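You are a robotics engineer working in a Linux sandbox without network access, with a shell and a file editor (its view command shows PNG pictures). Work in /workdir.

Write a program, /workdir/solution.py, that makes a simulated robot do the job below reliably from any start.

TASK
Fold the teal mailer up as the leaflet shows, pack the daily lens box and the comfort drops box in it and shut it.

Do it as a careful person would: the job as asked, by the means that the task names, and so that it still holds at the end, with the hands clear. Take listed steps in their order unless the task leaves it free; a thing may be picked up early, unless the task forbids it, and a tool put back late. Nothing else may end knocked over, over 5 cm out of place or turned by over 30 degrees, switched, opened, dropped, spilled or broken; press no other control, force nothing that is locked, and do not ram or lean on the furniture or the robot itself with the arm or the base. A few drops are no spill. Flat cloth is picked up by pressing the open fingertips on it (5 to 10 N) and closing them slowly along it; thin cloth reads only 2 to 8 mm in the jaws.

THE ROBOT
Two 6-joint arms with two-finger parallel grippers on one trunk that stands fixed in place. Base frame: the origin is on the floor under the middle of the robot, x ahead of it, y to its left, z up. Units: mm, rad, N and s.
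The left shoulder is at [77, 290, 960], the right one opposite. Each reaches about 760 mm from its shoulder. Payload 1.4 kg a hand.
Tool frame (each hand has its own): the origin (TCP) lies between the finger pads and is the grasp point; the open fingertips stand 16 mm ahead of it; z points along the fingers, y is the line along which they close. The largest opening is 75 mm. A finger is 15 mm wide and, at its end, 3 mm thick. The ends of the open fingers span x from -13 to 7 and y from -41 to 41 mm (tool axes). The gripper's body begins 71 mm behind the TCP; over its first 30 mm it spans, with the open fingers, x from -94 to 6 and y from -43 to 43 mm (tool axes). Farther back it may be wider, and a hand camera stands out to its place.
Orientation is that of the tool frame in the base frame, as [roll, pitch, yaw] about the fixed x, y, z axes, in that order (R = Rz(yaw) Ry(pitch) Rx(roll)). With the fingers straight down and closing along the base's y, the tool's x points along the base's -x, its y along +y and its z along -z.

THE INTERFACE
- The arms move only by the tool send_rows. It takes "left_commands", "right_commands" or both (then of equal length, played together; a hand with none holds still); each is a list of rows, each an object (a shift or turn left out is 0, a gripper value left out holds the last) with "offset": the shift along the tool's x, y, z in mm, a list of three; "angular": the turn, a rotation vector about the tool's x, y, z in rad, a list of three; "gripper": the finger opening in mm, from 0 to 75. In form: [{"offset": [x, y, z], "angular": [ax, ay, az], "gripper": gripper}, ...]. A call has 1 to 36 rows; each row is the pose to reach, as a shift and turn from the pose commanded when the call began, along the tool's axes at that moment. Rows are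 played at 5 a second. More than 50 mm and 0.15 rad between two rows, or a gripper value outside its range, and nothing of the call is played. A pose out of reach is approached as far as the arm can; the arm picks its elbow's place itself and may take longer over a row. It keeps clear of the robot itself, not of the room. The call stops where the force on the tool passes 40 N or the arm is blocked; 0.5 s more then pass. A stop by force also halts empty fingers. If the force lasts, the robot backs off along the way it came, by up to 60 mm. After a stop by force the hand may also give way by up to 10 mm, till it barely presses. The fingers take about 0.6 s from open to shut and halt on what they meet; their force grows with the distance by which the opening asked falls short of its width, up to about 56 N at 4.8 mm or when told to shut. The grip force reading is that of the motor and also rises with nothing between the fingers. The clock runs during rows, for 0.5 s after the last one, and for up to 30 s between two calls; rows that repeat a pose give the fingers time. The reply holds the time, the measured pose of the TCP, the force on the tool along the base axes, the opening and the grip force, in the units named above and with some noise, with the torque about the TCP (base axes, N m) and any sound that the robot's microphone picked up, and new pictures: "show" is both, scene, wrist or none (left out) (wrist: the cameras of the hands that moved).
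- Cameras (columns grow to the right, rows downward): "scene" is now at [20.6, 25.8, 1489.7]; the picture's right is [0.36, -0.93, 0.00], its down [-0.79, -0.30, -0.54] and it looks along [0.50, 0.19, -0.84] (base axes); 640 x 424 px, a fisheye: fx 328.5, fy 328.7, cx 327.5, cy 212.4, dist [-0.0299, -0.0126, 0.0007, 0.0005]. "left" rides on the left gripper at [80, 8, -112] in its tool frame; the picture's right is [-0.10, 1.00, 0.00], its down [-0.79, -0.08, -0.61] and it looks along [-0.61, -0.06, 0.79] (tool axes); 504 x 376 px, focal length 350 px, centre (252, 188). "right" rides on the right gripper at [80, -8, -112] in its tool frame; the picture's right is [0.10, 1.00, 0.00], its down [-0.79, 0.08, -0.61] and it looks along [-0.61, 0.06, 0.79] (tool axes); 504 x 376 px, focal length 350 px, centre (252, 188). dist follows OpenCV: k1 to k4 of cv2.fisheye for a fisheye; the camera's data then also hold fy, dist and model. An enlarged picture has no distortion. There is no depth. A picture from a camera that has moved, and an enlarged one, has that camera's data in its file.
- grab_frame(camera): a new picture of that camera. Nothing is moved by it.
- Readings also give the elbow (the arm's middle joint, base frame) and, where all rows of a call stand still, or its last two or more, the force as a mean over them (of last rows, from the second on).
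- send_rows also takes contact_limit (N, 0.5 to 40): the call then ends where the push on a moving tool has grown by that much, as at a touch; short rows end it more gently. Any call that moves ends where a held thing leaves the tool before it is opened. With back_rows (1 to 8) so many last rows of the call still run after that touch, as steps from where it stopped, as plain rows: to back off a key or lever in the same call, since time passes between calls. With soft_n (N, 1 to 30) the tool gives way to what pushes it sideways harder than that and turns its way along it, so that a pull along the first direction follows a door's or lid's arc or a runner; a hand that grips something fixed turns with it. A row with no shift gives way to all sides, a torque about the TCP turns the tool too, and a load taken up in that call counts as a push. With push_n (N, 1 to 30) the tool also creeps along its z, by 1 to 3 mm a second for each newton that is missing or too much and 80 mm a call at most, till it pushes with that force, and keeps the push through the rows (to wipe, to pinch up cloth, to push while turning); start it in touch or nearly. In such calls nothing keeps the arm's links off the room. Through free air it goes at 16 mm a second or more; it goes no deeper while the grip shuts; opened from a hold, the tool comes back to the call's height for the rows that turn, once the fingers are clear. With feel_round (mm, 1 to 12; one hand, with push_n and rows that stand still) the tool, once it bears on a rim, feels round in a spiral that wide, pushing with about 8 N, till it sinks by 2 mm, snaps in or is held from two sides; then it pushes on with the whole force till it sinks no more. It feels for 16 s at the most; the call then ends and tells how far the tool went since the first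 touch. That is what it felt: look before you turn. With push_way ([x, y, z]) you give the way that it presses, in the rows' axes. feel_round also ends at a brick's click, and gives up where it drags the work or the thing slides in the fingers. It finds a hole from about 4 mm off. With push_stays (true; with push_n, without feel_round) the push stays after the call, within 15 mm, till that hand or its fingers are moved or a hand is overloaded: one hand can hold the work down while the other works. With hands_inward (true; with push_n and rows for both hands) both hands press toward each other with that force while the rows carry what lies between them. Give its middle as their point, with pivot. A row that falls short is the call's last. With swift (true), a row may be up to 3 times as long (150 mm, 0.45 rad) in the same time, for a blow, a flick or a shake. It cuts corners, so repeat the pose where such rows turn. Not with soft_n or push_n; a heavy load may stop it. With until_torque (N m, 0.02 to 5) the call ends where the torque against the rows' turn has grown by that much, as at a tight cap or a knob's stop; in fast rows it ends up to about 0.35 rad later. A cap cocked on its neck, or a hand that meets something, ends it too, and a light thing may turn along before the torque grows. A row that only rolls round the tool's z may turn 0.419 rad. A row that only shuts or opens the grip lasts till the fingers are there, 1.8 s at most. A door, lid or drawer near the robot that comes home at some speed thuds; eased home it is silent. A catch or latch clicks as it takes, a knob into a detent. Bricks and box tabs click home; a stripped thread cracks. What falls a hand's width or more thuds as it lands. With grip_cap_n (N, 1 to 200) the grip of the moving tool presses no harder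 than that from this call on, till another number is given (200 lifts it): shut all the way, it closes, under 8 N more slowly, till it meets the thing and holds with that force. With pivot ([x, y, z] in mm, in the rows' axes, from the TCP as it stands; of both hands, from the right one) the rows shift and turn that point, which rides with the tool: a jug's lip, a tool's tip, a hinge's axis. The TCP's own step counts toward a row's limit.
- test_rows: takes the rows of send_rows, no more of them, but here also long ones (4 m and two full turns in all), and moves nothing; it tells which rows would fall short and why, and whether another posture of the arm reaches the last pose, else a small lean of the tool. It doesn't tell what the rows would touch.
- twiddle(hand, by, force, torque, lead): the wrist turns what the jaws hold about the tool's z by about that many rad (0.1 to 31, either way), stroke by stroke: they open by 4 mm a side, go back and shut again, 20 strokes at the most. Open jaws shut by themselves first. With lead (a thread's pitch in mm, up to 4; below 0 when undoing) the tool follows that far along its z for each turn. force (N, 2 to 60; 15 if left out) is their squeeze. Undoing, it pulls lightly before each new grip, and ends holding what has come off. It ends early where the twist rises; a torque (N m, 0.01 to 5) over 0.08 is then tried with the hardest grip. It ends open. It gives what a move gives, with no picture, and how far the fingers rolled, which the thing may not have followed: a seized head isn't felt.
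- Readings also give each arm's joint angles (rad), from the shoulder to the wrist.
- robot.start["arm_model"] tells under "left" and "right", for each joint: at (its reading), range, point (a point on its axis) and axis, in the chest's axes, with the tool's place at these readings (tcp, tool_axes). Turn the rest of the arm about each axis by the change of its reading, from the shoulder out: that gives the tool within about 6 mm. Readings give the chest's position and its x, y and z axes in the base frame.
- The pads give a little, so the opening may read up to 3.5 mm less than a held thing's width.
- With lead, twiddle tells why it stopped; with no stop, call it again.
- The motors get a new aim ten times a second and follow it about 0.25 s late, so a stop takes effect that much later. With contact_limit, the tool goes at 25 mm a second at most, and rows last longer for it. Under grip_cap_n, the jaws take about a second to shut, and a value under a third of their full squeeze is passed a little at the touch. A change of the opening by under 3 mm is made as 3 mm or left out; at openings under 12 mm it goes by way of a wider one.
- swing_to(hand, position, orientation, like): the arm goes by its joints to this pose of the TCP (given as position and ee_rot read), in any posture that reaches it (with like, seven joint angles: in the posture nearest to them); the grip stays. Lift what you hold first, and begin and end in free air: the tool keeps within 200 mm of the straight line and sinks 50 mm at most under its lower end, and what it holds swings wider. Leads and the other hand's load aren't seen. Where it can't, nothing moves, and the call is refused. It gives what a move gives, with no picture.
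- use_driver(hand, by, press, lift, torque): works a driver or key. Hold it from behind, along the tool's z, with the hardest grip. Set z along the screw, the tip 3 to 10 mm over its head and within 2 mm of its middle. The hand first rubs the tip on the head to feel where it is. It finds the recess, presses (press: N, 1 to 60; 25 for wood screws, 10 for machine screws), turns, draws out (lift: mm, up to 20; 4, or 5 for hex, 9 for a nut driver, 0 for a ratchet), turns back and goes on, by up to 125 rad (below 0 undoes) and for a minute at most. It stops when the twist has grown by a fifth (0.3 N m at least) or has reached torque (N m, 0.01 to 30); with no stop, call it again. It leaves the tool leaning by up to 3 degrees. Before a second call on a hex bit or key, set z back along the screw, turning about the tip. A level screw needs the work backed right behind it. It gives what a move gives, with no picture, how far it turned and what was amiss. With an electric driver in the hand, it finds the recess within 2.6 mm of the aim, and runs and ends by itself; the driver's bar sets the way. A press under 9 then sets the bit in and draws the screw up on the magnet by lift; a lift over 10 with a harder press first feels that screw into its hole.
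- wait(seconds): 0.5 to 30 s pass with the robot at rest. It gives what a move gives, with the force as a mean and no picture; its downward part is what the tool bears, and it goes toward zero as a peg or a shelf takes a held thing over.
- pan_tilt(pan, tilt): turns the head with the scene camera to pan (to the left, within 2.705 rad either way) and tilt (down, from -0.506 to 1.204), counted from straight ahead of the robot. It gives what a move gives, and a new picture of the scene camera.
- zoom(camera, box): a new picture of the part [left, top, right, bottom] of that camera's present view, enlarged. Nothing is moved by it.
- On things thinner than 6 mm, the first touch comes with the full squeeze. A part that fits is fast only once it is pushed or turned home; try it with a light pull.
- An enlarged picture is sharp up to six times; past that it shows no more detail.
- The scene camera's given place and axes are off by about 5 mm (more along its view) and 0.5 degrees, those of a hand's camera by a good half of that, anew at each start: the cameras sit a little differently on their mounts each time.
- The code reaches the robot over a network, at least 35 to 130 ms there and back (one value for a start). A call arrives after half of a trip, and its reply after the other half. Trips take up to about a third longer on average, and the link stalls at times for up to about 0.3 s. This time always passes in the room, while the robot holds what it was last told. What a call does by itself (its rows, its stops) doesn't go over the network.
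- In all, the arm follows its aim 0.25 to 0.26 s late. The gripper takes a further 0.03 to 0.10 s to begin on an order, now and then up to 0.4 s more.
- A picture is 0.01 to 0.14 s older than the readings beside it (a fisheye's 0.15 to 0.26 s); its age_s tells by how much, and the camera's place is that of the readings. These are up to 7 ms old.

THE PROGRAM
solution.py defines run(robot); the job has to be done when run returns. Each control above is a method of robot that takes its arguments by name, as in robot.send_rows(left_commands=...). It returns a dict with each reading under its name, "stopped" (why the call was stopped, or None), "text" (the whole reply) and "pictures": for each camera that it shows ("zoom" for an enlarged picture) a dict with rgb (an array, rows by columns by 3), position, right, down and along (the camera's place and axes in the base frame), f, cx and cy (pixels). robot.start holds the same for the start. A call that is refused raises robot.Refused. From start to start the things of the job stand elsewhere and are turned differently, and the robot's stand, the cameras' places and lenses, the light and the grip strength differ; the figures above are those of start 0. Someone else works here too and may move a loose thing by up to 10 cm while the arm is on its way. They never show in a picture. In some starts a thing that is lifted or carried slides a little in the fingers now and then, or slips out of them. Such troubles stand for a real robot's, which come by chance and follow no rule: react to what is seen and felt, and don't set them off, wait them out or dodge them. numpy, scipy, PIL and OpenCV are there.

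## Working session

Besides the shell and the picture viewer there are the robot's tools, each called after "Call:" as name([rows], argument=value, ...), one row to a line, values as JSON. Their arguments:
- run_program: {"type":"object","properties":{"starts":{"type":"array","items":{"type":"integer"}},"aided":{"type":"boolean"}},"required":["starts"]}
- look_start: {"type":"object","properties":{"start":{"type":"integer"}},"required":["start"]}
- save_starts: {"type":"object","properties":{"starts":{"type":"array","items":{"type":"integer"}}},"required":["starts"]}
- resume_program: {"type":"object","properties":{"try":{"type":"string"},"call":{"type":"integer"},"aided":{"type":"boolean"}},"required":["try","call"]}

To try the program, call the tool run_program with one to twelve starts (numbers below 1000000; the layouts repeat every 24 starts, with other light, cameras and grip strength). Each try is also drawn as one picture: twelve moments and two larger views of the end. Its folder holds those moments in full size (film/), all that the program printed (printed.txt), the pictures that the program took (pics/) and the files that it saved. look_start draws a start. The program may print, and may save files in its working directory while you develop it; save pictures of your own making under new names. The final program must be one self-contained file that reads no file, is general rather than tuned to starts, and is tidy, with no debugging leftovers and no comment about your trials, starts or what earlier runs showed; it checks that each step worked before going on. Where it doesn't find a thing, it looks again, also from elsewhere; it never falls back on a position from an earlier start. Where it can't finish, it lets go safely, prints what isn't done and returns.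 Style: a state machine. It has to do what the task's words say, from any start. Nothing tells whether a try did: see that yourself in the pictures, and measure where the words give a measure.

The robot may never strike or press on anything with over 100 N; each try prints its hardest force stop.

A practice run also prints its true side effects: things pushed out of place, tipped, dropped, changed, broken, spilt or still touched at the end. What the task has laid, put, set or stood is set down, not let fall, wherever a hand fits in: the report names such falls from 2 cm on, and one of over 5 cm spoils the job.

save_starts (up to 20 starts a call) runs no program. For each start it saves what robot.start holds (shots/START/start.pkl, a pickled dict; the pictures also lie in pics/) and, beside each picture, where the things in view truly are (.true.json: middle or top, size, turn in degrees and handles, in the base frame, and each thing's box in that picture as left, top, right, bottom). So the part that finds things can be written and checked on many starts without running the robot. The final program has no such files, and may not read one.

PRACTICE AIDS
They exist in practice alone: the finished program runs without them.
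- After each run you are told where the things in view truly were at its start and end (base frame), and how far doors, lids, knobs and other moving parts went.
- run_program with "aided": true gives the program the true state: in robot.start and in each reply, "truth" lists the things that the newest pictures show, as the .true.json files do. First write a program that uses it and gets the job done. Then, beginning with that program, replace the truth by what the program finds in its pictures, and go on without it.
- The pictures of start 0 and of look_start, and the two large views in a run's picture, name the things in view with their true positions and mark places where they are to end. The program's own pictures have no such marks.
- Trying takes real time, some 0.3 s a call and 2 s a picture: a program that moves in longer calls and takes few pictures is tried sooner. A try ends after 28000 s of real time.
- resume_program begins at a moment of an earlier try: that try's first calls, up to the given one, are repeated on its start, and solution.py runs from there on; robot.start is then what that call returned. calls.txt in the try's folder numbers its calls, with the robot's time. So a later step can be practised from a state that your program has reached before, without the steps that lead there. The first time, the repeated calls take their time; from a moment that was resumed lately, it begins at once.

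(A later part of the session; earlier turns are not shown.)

```bash
cd /workdir && ls && ls src dev backup | head -100 && wc -l solution.py src/*.py && awk 'length>135 {print FILENAME": "FNR": "length}' src/*.py
```

```text
__pycache__
backup
dev
pics
runs
shots
solution.py
src
start0
backup:
src_051.tgz
src_052.tgz
src_060.tgz
src_064.tgz
src_065.tgz
src_066.tgz
src_068.tgz

dev:
aid.py
aid_052.py
aid_old.py
at.py
audit.py
audit2.py
audit3.py
c1.py
cal0.pkl
cal52.pkl
cl.py
core.py
e1.py
e10.py
e2.py
e3.py
e4.py
e5.py
e6.py
e7.py
e8.py
e9.py
ed.py
exp_common.py
feas.py
final.py
fix0.pkl
geo.py
inject.py
kin.py
lg.py
lg.sh
lg2.sh
lib0.py
load.py
mk.sh
mock.py
mock2.py
old
p1.py
p2.py
rec.pkl
s1.py
s10.py
s2.py
s3.py
s4.py
s5.py
s6.py
s7.py
s8.py
s9.py
sh.py
t10.py
t11.py
t12.py
t13.py
t14.py
t15.py
t16.py
t2.py
t20.py
t21.py
t22.py
t23.py
t24.py
t25.py
t26.py
t27.py
t28.py
t29.py
t3.py
t30.py
t31.py
t4.py
t5.py
t6.py
t7.py
t8.py
t9.py
t_kin.py
v1.py
v2.py
v3.py
v4.py
v5.py
v6.py
v7.py
v8.py
v9.py
  2054 solution.py
   132 src/00_head.py
   106 src/10_arm.py
    76 src/20_blank.py
   332 src/30_rig.py
   199 src/40_vision.py
    81 src/45_things.py
   112 src/50_eyes.py
   669 src/60_job.py
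   284 src/62_close.py
    94 src/70_machine.py
  4139 total
src/40_vision.py: 182: 139
src/60_job.py: 246: 137
src/60_job.py: 322: 138
src/60_job.py: 445: 148
src/60_job.py: 492: 142
src/60_job.py: 555: 140
src/62_close.py: 171: 139
src/62_close.py: 226: 138
src/62_close.py: 257: 139
src/70_machine.py: 16: 141
src/70_machine.py: 18: 136
```

```bash
cd /workdir && cat src/00_head.py src/10_arm.py src/20_blank.py
```

```text
"""Folds the teal mailer, packs the lens box and the drops box in it and shuts it.

Units are mm, N and s; the angles of creases and of leaning tools are in degrees.
The mailer's own frame has its origin on the table under the middle of its base,
u toward the lid, v to the left and z up.
"""
from collections import Counter, namedtuple
from contextlib import suppress
from functools import partial
from itertools import product as every

import cv2
import numpy as np
from scipy.optimize import least_squares
from scipy.spatial.transform import Rotation

X, Y, Z = np.eye(3)
MIRROR = np.diag([1.0, -1.0, 1.0])
TABLE = 740.0


class Trouble(Exception):
    """A step could not be carried out as planned."""


# ---------------------------------------------------------------- geometry

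def unit(v):
    return np.asarray(v, float) / np.linalg.norm(v)


def cross(a, b):
    return np.array([a[1] * b[2] - a[2] * b[1], a[2] * b[0] - a[0] * b[2], a[0] * b[1] - a[1] * b[0]])


def sind(degrees):
    return np.sin(np.radians(degrees))


def cosd(degrees):
    return np.cos(np.radians(degrees))


def rotation(vector):
    return cv2.Rodrigues(np.asarray(vector, float))[0]


def rotation_vector(matrix):
    return Rotation.from_matrix(matrix).as_rotvec()


def turn(axis, degrees):
    return rotation(np.asarray(axis, float) * np.radians(degrees))


def pointing(fingers, closing):
    """Tool axes with the fingers along one direction, closing as nearly as can be along another."""
    z = unit(fingers)
    y = unit(closing - z * (z @ closing))
    return np.column_stack([cross(y, z), y, z])


def leaning(toward, tilt, camera):
    """Tool axes for fingers that point down, tilted toward one bearing, with the camera at another."""
    return turn([sind(toward), -cosd(toward), 0], tilt) @ turn(Z, camera) @ np.diag([1.0, -1.0, -1.0])


def steps(start, end, step):
    return np.linspace(start, end, int(np.ceil(abs(end - start) / step)) + 1)


def pairs(items):
    return zip(items, items[1:])


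def between(start, end, step):
    """Tuples of numbers from start to end, none of which changes by more than a step at a time."""
    return np.linspace(start, end, int(np.abs(np.subtract(end, start)).max() / step) + 2)


class Pose(namedtuple('Pose', 'p R')):
    """A place and its axes."""

    def at(self, *point):
        return self.p + self.R @ np.ravel(point)

    def map(self, points):
        return self.p + points @ self.R.T

    def local(self, points):
        return (points - self.p) @ self.R

    def then(self, other):
        return Pose(self.at(other.p), self.R @ other.R)

    def inverted(self):
        return Pose(-self.p @ self.R, self.R.T)

    def shifted(self, by):
        return Pose(self.p + by, self.R)

    def toward(self, other, share):
        swing = rotation_vector(self.R.T @ other.R)
        return Pose(self.p + share * (other.p - self.p), self.R @ rotation(share * swing))

    def gap(self, other):
        """Distance in mm and angle in rad to another pose."""
        return np.linalg.norm(other.p - self.p), np.linalg.norm(rotation_vector(self.R.T @ other.R))

    def mirrored(self, side):
        return self if side > 0 else Pose(MIRROR @ self.p, MIRROR @ self.R @ MIRROR)


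ORIGIN = Pose(np.zeros(3), np.eye(3))


def flat(x, y, yaw, z=0.0):
    return Pose(np.array([x, y, z]), turn(Z, yaw))


def on_table(x, y, yaw):
    return flat(x, y, yaw, TABLE)


def yaw_of(pose):
    return np.degrees(np.arctan2(pose.R[1, 0], pose.R[0, 0]))


def levelled(pose):
    return on_table(*pose.p[:2], yaw_of(pose))


# ---------------------------------------------------------------- arms

JOINT_LOW = np.array([-2.583, -1.535, 0.3, -1.535, 0.035, -2.059])
JOINT_HIGH = np.array([3.019, 2.059, 3.054, 1.535, 3.106, 2.059])
JOINT_ROOM = 0.11       # rad that the joints are to keep from their limits
ARM_BASE = np.array([60.0, -300.0, 960.0])
UPPER_ARM, FOREARM, FOREARM_BEND, WRIST_LINK = 264.0, 252.24, 0.2402, 74.0
WRIST_IN_TOOL = np.array([-44.0, 0.0, -166.3])
STIFFNESS = np.array([300.0, 300.0, 300.0, 14.0, 10.0, 10.0])       # N m per rad
FRICTION_LAG = np.array([1.0, 4.5, 2.5, 10.0, 11.0, 10.0]) / 1000   # rad
GEAR_SAG = np.array([0.0, -0.6, -2.0, -8.0, -5.0, 0.0]) / 1000      # rad per N m of weight borne
LINK_WEIGHTS = np.array([6.9, 11.8, 9.5, 3.9, 5.9])
TIP = np.array([1.5, 0.0, 16.0])

# Capsules round the hand (link 0), wrist (1) and forearm (2): link, two ends, radius.
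CAPSULES = np.array([
    (0, -5, 0, 5, -70, 0, -58, 8), (0, -5, 28, -85, -80, 28, -85, 17), (0, -5, -28, -85, -80, -28, -85, 17),
    (0, -44, 0, -100, -44, 0, -160, 34), (0, -20, -4, -122, 85, -8, -120, 8), (0, 86, -8, -120, 88, -8, -120, 17),
    (1, 0, 0, 0, -55, 0, 0, 41), (1, -30, 0, -20, 0, 0, -74, 39), (1, 0, -15, -74, 0, 15, -74, 41),
    (2, 0, 0, 0, 0, 0, -200, 43)], float)
FINGER_BALLS = np.array([(1.5, 1, 13, 5), (-2, 2, 2, 8), (-5, 3, -12, 11), (-3, 5, -30, 11), (-24, 5, -30, 12),
                         (-3, 8, -52, 12), (-28, 8, -52, 13), (-55, 8, -52, 13)], float)


def right_arm(q):
    """Shoulder, elbow, both wrist joints, tool pose and the joints' axes of the right arm."""
    out = np.array([np.cos(q[0]), np.sin(q[0]), 0.0])
    across = cross(Z, out)
    upper, fore, link = (out * np.sin(a) + Z * np.cos(a) for a in (q[1], q[1] + q[2] - FOREARM_BEND, q[1:4].sum()))
    points = ARM_BASE + np.cumsum([20 * out, UPPER_ARM * upper, FOREARM * fore, WRIST_LINK * link], axis=0)
    normal = cross(across, link)
    z = np.cos(q[4]) * across + np.sin(q[4]) * link
    x = np.cos(q[5]) * normal + np.sin(q[5]) * cross(z, normal)
    axes = np.column_stack([x, cross(z, x), z])
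    return points, Pose(points[3] - axes @ WRIST_IN_TOOL, axes), np.array([Z, across, across, across, normal, z])


def forward(side, q):
    return right_arm(q)[1].mirrored(-side)


def inverse(side, pose):
    """Joint angles for a tool pose. They lie beyond their limits where it is out of reach."""
    pose = pose.mirrored(-side)
    wrist = pose.at(WRIST_IN_TOOL) - ARM_BASE
    bearing = np.arctan2(wrist[1], wrist[0])
    out = np.array([np.cos(bearing), np.sin(bearing), 0.0])
    across, z = cross(Z, out), pose.R[:, 2]
    link = unit(z - (z @ across) * across)
    normal = cross(across, link)
    joint = wrist - WRIST_LINK * link - 20 * out
    fold = np.clip((joint @ joint - UPPER_ARM ** 2 - FOREARM ** 2) / (2 * UPPER_ARM * FOREARM), -1, 1)
    shoulder = np.arctan2(joint @ out, joint[2]) - np.arctan2(FOREARM * np.sqrt(1 - fold ** 2), UPPER_ARM + FOREARM * fold)
    elbow = np.arccos(fold) + FOREARM_BEND
    pitch = (np.arctan2(link @ out, link[2]) - shoulder - elbow + np.pi) % (2 * np.pi) - np.pi
    return np.array([bearing, shoulder, elbow, pitch, np.arccos(np.clip(z @ across, -1, 1)),
                     np.arctan2(-pose.R[:, 1] @ normal, pose.R[:, 0] @ normal)])


def joint_torques(q, forces):
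    """Torques in N m that right-arm forces [(last joint, point, force), ...] put on the joints."""
    points, _, axes = right_arm(q)
    origins = np.array([ARM_BASE, *points, points[3]])
    torques = np.zeros(6)
    for last, point, force in forces:
        torques[:last] += (np.cross(point - origins, force) * axes).sum(1)[:last] / 1000
    return torques


def sag(q):
    """How far the links hang beyond what the motors read."""
    points, tool, _ = right_arm(q)
    places = [*points, tool.at(-40, 0, -90)]
    return -GEAR_SAG * joint_torques(q, [(min(i + 1, 5), p, -Z * w) for i, (p, w) in enumerate(zip(places, LINK_WEIGHTS))])


def arm_balls(side, q, grip):
    """Centres and radii of balls that cover fingers, hand, wrist and forearm."""
    points, tool, axes = right_arm(q)
    links = [tool]
    for a, b in ((points[2], points[3]), (points[1], points[2])):
        links.append(Pose(b, pointing(b - a, axes[1])))
    share = np.linspace(0, 1, 6)[:, None]
    centres = [links[int(c[0])].map(c[1:4] * (1 - share) + c[4:7] * share) for c in CAPSULES]
    for finger in (1, -1):
        centres.append(tool.map((FINGER_BALLS[:, :3] + Y * grip / 2) * [1, finger, 1]))
    radii = np.concatenate([np.repeat(CAPSULES[:, 7], 6), FINGER_BALLS[:, 3], FINGER_BALLS[:, 3]])
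    return np.vstack(centres) * [1, -side, 1], radii


def tip_corner(axes, way, grip=0.0):
    """The corner of the fingertips that lies farthest along a direction, in tool axes."""
    corners = np.array([(x, y * (grip / 2 + 2.5), 16.0) for x in (-4, 7) for y in (1, -1)])
    return corners[np.argmax(corners @ axes.T @ way)]


def placing(point, axes, tool_point=TIP):
    """The tool pose with these axes that has one of its points at the given place."""
    return Pose(point - axes @ np.asarray(tool_point, float), axes)


def touching(point, axes, way, grip=0.0):
    """The tool pose whose foremost fingertip corner along a direction is at the given place."""
    return placing(point, axes, tip_corner(axes, way, grip))


# ---------------------------------------------------------------- the mailer

CARD = 3.0
Panel = namedtuple('Panel', 'parent pivot axis outline')


def arc(u, v, radius, start, end):
    return [(u + radius * cosd(a), v + radius * sind(a)) for a in np.linspace(start, end, 6)]


def oblong(u0, u1, v0, v1):
    return [(u0, v0), (u1, v0), (u1, v1), (u0, v1)]


def die_cut():
    """The panels of the flat blank, parents first. A crease's angle grows as its panel folds up."""
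    tuck = [(219.5, -72.5), *arc(257.5, -52.5, 20, -90, 0), *arc(257.5, 52.5, 20, 0, 90), (219.5, 72.5)]
    front = [(-54, -85), (-54, 85), (-117, 85), *arc(-117, 0, 11, 90, -90), (-117, -85)]
    ear = np.array([(57.2, 85), (114.8, 85), (112.6, 110), (98.4, 135), (60.5, 135), (57.2, 131)])
    inner = [(-51.3, 158.4), (51.3, 158.4), (47.8, 219.3), (-47.8, 219.3)]
    wing = [(120, 76.5), (214, 76.5), (195.8, 131.1), (162.8, 131.1), (142, 116), (131, 106), (125, 97), (122, 88)]
    panels = {'base': (None, (0, 0), Z, oblong(-54, 54, -88, 88)),
              'front': ('base', (-54, 0), Y, front),
              'back': ('base', (54, 0), -Y, oblong(54, 117.5, -85, 85)),
              'lid': ('back', (117.5, 0), -Y, oblong(117.5, 219.5, -76.5, 76.5)),
              'tuck': ('lid', (219.5, 0), -Y, tuck)}
    for side in (1, -1):
        for name, parent, v, outline in (('front ear', 'front', 85, ear * [-1, 1]), ('back ear', 'back', 85, ear),
                                         ('outer', 'base', 88, oblong(-55, 55, 88, 151.4)),
                                         ('top', ('outer', side), 151.4, oblong(-51, 51, 151.4, 158.4)),
                                         ('inner', ('top', side), 158.4, inner), ('wing', 'lid', 76.5, wing)):
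            panels[name, side] = (parent, (0, side * v), side * X, np.array(outline) * [1, side])
    return {name: Panel(parent, np.array([*pivot, CARD / 2]), axis, np.array(outline, float))
            for name, (parent, pivot, axis, outline) in panels.items()}


PANELS = die_cut()


class Mailer:
    """Where the mailer is and how far each crease is folded."""

    def __init__(self, pose, angles=None):
        self.pose = pose
        self.angles = {name: 0.0 for name in PANELS if name != 'base'}
        self.angles.update(angles or {})

    def folded(self, angles):
        return Mailer(self.pose, {**self.angles, **angles})

    def nudged(self, change, creases=()):
        """The mailer shifted (mm), turned about its origin (degrees) and with some creases folded further."""
        pose = Pose(self.pose.p + change[:3], rotation(np.radians(change[3:6])) @ self.pose.R)
        return Mailer(pose, {**self.angles, **{name: self.angles[name] + by for name, by in zip(creases, change[6:])}})

    def frames(self):
        """For each panel, the pose that takes places on the flat blank to where they are now."""
        frames = {'base': self.pose}
        for name, angle in self.angles.items():
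            panel = PANELS[name]
            axes = turn(panel.axis, angle)
            frames[name] = frames[panel.parent].then(Pose(panel.pivot - axes @ panel.pivot, axes))
        return frames

    def corners(self):
        return np.vstack([frame.map(np.insert(PANELS[name].outline, 2, 0, axis=1)) for name, frame in self.frames().items()])

    def blocks(self):
        """The panels as blocks: the pose of the middle and the half sizes."""
        blocks = []
        for name, frame in self.frames().items():
            low, high = PANELS[name].outline.min(0), PANELS[name].outline.max(0)
            blocks.append((Pose(frame.at(*(low + high) / 2, CARD / 2), frame.R), [*(high - low) / 2, CARD / 2]))
        return blocks
```

```bash
cd /workdir && cat src/30_rig.py
```

```text
# ---------------------------------------------------------------- moving the hands

ROW_SHIFT, ROW_TURN, ROWS_A_CALL = 45.0, 0.14, 36
PARKED = placing(np.array([270.0, 460.0, 935.0]), leaning(0, 0, 200))
TRUNK = [(ORIGIN.shifted([40, 0, 830]), [121, 405, 30]), *((ORIGIN.shifted([60, y, 890]), [55, 65, 30]) for y in (300, -300))]

HARDEST_HOLD = 32.0     # a hand that holds the work down eases off above this reading, well short of a stop by force
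NO_PUSH = np.zeros(3)

# A place on a hand's way: the tool's true pose, the opening, and the force that the fingertips are to exert there.
Way = namedtuple('Way', 'pose grip push', defaults=(None, NO_PUSH))


class Hand:
    """One arm: what it reads, what it was told, and how far both are from where it truly is."""

    def __init__(self, name, side):
        self.name, self.side = name, side
        self.offsets = np.zeros(6)      # true joint angles less the readings, without the sag
        self.mount = None               # the pose of the hand's camera in the tool's frame
        self.trim = np.zeros(6)         # what has to be added to the joints' aims where the hand is now
        self.slack = np.zeros(6)        # the way, -1 to 1, in which each joint's friction was last taken up
        self.reading = self.command = self.aim = self.grip = self.width = self.force = None

    def read(self, reply):
        self.reading = Pose(np.array(reply[self.name + '_position'], float),
                            Rotation.from_euler('xyz', reply[self.name + '_ee_rot']).as_matrix())
        self.width = reply[self.name + '_width']
        self.force = np.array(reply[self.name + '_contact_force'], float)

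    def joints(self, pose):
        return inverse(self.side, pose)

    def margin(self, pose):
        """How far the joints and their readings are from their limits in a pose."""
        q = self.joints(pose) - [0 * self.offsets, self.offsets]
        return np.minimum(q - JOINT_LOW, JOINT_HIGH - q).min()

    def relieved(self, pose):
        """The pose, swung about the fingertips by as little as keeps the joints well off their limits."""
        if self.margin(pose) >= JOINT_ROOM:
            return pose
        swung = {angle: placing(pose.at(TIP), turn(Z, angle) @ pose.R) for angle in range(-20, 21)}
        return swung[max(swung, key=lambda angle: min(self.margin(swung[angle]), JOINT_ROOM) - 0.005 * abs(angle))]

    def reaching(self, pose):
        """The relieved pose, which has to be within reach."""
        pose = self.relieved(pose)
        if self.margin(pose) < 0:
            raise Trouble(f'a pose is out of the {self.name} arm\'s reach')
        return pose

    def balls(self, pose, grip):
        return arm_balls(self.side, self.joints(pose), grip)

    def torques(self, q, push):
        """What the joints bear while the fingertips exert a force."""
        return joint_torques(q, [(6, right_arm(q)[1].at(TIP), push * [1, -self.side, 1])])

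    def pose(self):
        """Where the tool truly is."""
        q = self.joints(self.reading)
        flex = 0 if self.aim is None else GEAR_SAG * self.torques(q, self.aim.push)
        return forward(self.side, q + self.offsets + sag(q) + flex)

    def gripping(self):
        return self.width > self.grip + 1

    def lag(self):
        """From where the fingertips are to where they should be."""
        return self.aim.pose.at(TIP) - self.pose().at(TIP)

    def compliance(self):
        """The fingertips' give in mm per N."""
        q = self.joints(self.aim.pose)
        levers = np.array([self.torques(q, way) for way in (X, Y, Z)])
        return 1000 * levers * (1 / STIFFNESS - GEAR_SAG) @ levers.T

    def wanted(self, way):
        """The joint aims that would hold the tool at this place on its way, but for friction."""
        q = self.joints(way.pose)
        return q - self.offsets - sag(q) + self.torques(q, way.push) * (1 / STIFFNESS - GEAR_SAG)

    def order(self, way):
        """The pose to command so that the tool truly comes to this place on its way."""
        wanted = self.wanted(way)
        self.slack = np.clip(self.slack + (wanted - self.wanted(self.aim)) / FRICTION_LAG, -1, 1)
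        self.aim = way
        return forward(self.side, wanted + self.trim + self.slack * FRICTION_LAG)

    def forget(self):
        """Take the hand's aim to be where it is, as after a stop."""
        self.aim = None
        self.command, self.aim, self.trim, self.slack = self.reading, Way(self.pose()), np.zeros(6), np.zeros(6)


def given_pose(data):
    """The pose of a camera as its data tell it."""
    axes = Rotation.from_matrix(np.column_stack([data['right'], data['down'], data['along']])).as_matrix()
    return Pose(np.array(data['position'], float), axes)


def rows_between(a, b, pace):
    distance, angle = a.gap(b)
    return max(1, int(np.ceil(max(distance / pace, angle / ROW_TURN))))


class Rig:
    """Moves the hands in true coordinates."""

    def __init__(self, robot):
        self.robot = robot
        self.left, self.right = Hand('left', 1), Hand('right', -1)
        self.hands = {1: self.left, -1: self.right}
        self.clicks = 0     # how many tabs have been heard to click home
        self.take(robot.start)
        for hand in self.hands.values():
            hand.forget()
            hand.grip = min(hand.width, 75)
            hand.mount = hand.reading.inverted().then(given_pose(robot.start['pictures'][hand.name]))

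    def take(self, reply):
        self.reply = reply
        self.clicks += sum(line.count('click') for line in reply['text'].splitlines() if line.startswith('heard'))
        for hand in self.hands.values():
            hand.read(reply)
        return reply

    def play(self, rows, **options):
        """Sends rows {hand: [(commanded pose, opening), ...]}. Returns False if they were stopped."""
        for first in range(0, len(next(iter(rows.values()))), ROWS_A_CALL):
            call = {}
            for hand, poses in rows.items():
                call[hand.name + '_commands'] = [
                    {'offset': hand.command.local(pose.p).tolist(), 'gripper': float(grip),
                     'angular': rotation_vector(hand.command.R.T @ pose.R).tolist()}
                    for pose, grip in poses[first:first + ROWS_A_CALL]]
            verdict = self.robot.test_rows(**call)['text']
            if 'fall short' in verdict:
                for hand in rows:
                    hand.aim = Way(hand.pose())
                raise Trouble('a move would fall short: ' + verdict[:300])
            reply = self.take(self.robot.send_rows(**call, **options))
            for hand, poses in rows.items():
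                hand.command, hand.grip = poses[first:first + ROWS_A_CALL][-1]
            if reply['stopped']:
                for hand in self.hands.values():
                    hand.forget()
                return False
        return True

    def follow(self, paths, pace=ROW_SHIFT, hold=0, **options):
        """Takes hands along {hand: [Way, ...]} in step, at most pace mm a row, then holds for some rows."""
        paths = {hand: [way._replace(pose=hand.reaching(way.pose)) for way in path] for hand, path in paths.items()}
        rows = {hand: [(hand.command, hand.grip)] for hand in paths}
        for i in range(max(map(len, paths.values()))):
            ways = {hand: path[min(i, len(path) - 1)] for hand, path in paths.items()}
            starts = {hand: hand.aim for hand in paths}
            count = max(rows_between(starts[hand].pose, way.pose, pace) for hand, way in ways.items())
            for share in np.arange(1, count + 1) / count:
                orders = {hand: hand.order(blend(starts[hand], way, share)) for hand, way in ways.items()}
                parts = max(rows_between(rows[hand][-1][0], order, ROW_SHIFT + 4) for hand, order in orders.items())
                for hand, order in orders.items():
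                    last, grip = rows[hand][-1]
                    grip = grip if ways[hand].grip is None else ways[hand].grip
                    rows[hand] += [(last.toward(order, (k + 1) / parts), grip) for k in range(parts)]
        return self.play({hand: poses[1:] + poses[-1:] * hold for hand, poses in rows.items()}, **options)

    def go(self, paths, **options):
        """As follow, but carries on where card only slid between the fingers or a hand that holds the work down was jolted."""
        resting = {hand: hand.aim for hand in self.hands.values() if hand not in paths}
        renewed = {hand: aim._replace(push=aim.push + Z * (hand.force[2] - HARDEST_HOLD + 3))
                   for hand, aim in resting.items() if hand.force[2] > HARDEST_HOLD}
        for _ in range(6):
            if self.follow({**{hand: [aim] for hand, aim in renewed.items()}, **paths}, **options):
                return
            stopped = self.reply['stopped']
            jolted = [hand for hand, aim in resting.items() if aim.push[2] < -8 and f'({hand.name} hand): the force' in stopped]
            if not jolted and 'left the tool' not in stopped:
                break
            resting = renewed = {hand: aim._replace(push=aim.push * (0.7 if hand in jolted else 1))
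                                 for hand, aim in {**resting, **renewed}.items()}
            paths = {hand: remainder(path, hand.aim.pose) for hand, path in paths.items()}
        raise Trouble('a move was stopped: ' + self.reply['stopped'])

    def move(self, hand, pose, grip=None, push=NO_PUSH, **options):
        self.go({hand: [Way(pose, grip, push)]}, **options)

    def strive(self, hand, path, limit, stride=2, helper=None):
        """Takes a hand along a path against a load, pushing the harder the more it lags, up to a limit in N.

        The other hand does the same along the helper path, if there is one.
        """
        paths = {hand: path} if helper is None else {hand: path, self.hands[-hand.side]: helper}
        extras = {hand: np.zeros(3) for hand in paths}
        for first in range(0, len(path) + 2 * stride, stride):
            if first >= len(path) and all(np.linalg.norm(hand.lag()) < 1.5 for hand in paths):
                break
            legs = {hand: ways[min(first, len(path) - 1):first + stride] for hand, ways in paths.items()}
            self.go({hand: [way._replace(push=capped(way.push + extras[hand], limit)) for way in ways]
                     for hand, ways in legs.items()})
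            extras = {hand: hand.aim.push - ways[-1].push + 0.7 * np.linalg.solve(hand.compliance() + 0.8 * np.eye(3), hand.lag())
                      for hand, ways in legs.items()}

    def ease(self, hand, path, **options):
        """Takes a hand along a path while its push fades away."""
        shares = np.clip(np.linspace(1, -0.4, len(path)), 0, 1)
        self.go({hand: [way._replace(push=hand.aim.push * share) for way, share in zip(path, shares)]}, **options)

    def set_grip(self, hand, grip, newtons=200):
        self.go({hand: [hand.aim._replace(grip=grip)]}, hold=2, grip_cap_n=newtons)

    def settle(self, *hands, tolerance=0.8):
        """Takes out what the soft joints leave between the aim of free hands and their readings."""
        for _ in range(3):
            off = [hand for hand in hands if np.linalg.norm(hand.lag()) > tolerance]
            if not off:
                return
            for hand in off:
                error = hand.joints(hand.aim.pose) - hand.joints(hand.pose())
                slack = np.clip(hand.slack + 2 * error / FRICTION_LAG * (error * hand.slack < 0), -1, 1)
                hand.trim, hand.slack = np.clip(hand.trim + 0.8 * error, -0.03, 0.03), slack
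            self.go({hand: [hand.aim] for hand in off}, hold=1)

    def anchor(self, hand):
        """Commands the present aim of a free hand outright, so that the rows that follow start from a known pose."""
        hand.trim = np.zeros(6)
        order = hand.order(hand.aim)
        self.take(self.robot.swing_to(
            hand=hand.name, position=order.p.tolist(), orientation=Rotation.from_matrix(order.R).as_euler('xyz').tolist(),
            like=np.insert(hand.joints(order), 2, 0.0).tolist()))
        hand.command = order

    def wait(self, seconds):
        self.take(self.robot.wait(seconds=seconds))

    def can_reach(self, hand, pose):
        pose = hand.relieved(pose)
        return hand.margin(pose) > JOINT_ROOM / 2 and room_round(hand.balls(pose, hand.grip), TRUNK) > 10

    def clearance(self, hand, blocks, grip):
        """A function that gives the room round the arm at given joint angles."""
        other = self.hands[-hand.side]
        other_centres, other_radii = other.balls(other.aim.pose, other.grip)
        blocks = stacked(blocks + TRUNK)

        def room(q):
            centres, radii = arm_balls(hand.side, q, grip)
            apart = np.linalg.norm(centres[:, None] - other_centres, axis=2) - other_radii
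            return (np.minimum.reduce([distances(blocks, centres), apart.min(1), centres[:, 2] - TABLE]) - radii).min()
        return room

    def travel(self, hand, pose, blocks, grip=None):
        """Takes a hand to a pose by its joints, on a way that keeps clear of the blocks and the other arm."""
        grip = hand.grip if grip is None else grip
        route = plan_route(hand, hand.joints(hand.aim.pose), hand.joints(hand.reaching(pose)), self.clearance(hand, blocks, grip))
        if abs(grip - hand.grip) > 1 and grip < hand.grip:
            self.set_grip(hand, grip)
        hand.trim = np.zeros(6)
        self.go({hand: [Way(forward(hand.side, q), grip) for q in route]})


def stacked(blocks):
    """The middles, axes and half sizes of blocks, as arrays."""
    return [np.array(column) for column in zip(*((*pose, half) for pose, half in blocks))]


def distances(blocks, points):
    """How far each point is from the nearest of some stacked blocks."""
    middles, axes, halves = blocks
    return np.linalg.norm(np.maximum(np.abs((points - middles[:, None]) @ axes) - halves[:, None], 0), axis=2).min(0)


def room_round(balls, blocks):
    centres, radii = balls
    return (distances(stacked(blocks), centres) - radii).min()


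def capped(vector, limit):
    return vector * limit / max(np.linalg.norm(vector), limit)


def remainder(path, pose):
    """What is left of a path from its nearest place to a pose."""
    return path[np.argmin([np.dot(pose.gap(way.pose), [1, 100]) for way in path]):]


def blend(a, b, share):
    return Way(a.pose.toward(b.pose, share), b.grip, a.push + share * (b.push - a.push))


def joint_steps(side, a, b, shift, angle):
    """Joint angles from a (left out) to b, so close that the tool moves by no more than shift and angle between them."""
    poses = [forward(side, a + (b - a) * share) for share in np.linspace(0, 1, 5)]
    strides = np.max([p.gap(q) for p, q in pairs(poses)], axis=0) / [shift, angle]
    count = max(1, int(np.ceil(4 * strides.max())))
    return [a + (b - a) * (k + 1) / count for k in range(count)]


def plan_route(hand, start, goal, room, margin=22.0):
    """Joint angles from start to goal, straight or by way of one or two postures, that leave room round the arm."""
    side = hand.side
    ends = [(forward(side, q), min(room(q), margin) - 2) for q in (start, goal)]

    def free(a, b):
        postures = joint_steps(side, a, b, 12, 0.07)
        for q in postures[len(postures) // 2::-4] + postures[::-1]:
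            pose = forward(side, q)
            needed = min(near + 0.15 * np.dot(pose.gap(end), [1, 100]) for end, near in ends)
            if room(q) < min(margin, needed):
                return False
        return True

    def vias():
        yield []
        random = np.random.default_rng(0)
        for spread in np.repeat(np.linspace(0.3, 1.6, 14), 30):
            posts = []
            for share in ([random.uniform(0.1, 0.9)] if random.random() < 0.5 else [0.1, 0.9]):
                pose = forward(side, start + share * (goal - start))
                shift = (random.normal(size=3) * 60 + [0, 40 * side, 70]) * spread
                posts.append(Pose(pose.p + shift, rotation(random.normal(size=3) * 0.2 * spread) @ pose.R))
            if all(hand.margin(post) > JOINT_ROOM and room(hand.joints(post)) > margin for post in posts):
                yield [hand.joints(post) for post in posts]

    for posts in vias():
        legs = list(pairs([start, *posts, goal]))
        if all(free(a, b) for a, b in legs):
            return [q for a, b in legs for q in joint_steps(side, a, b, ROW_SHIFT - 6, ROW_TURN - 0.025)]
    raise Trouble('no free way for the arm')
```

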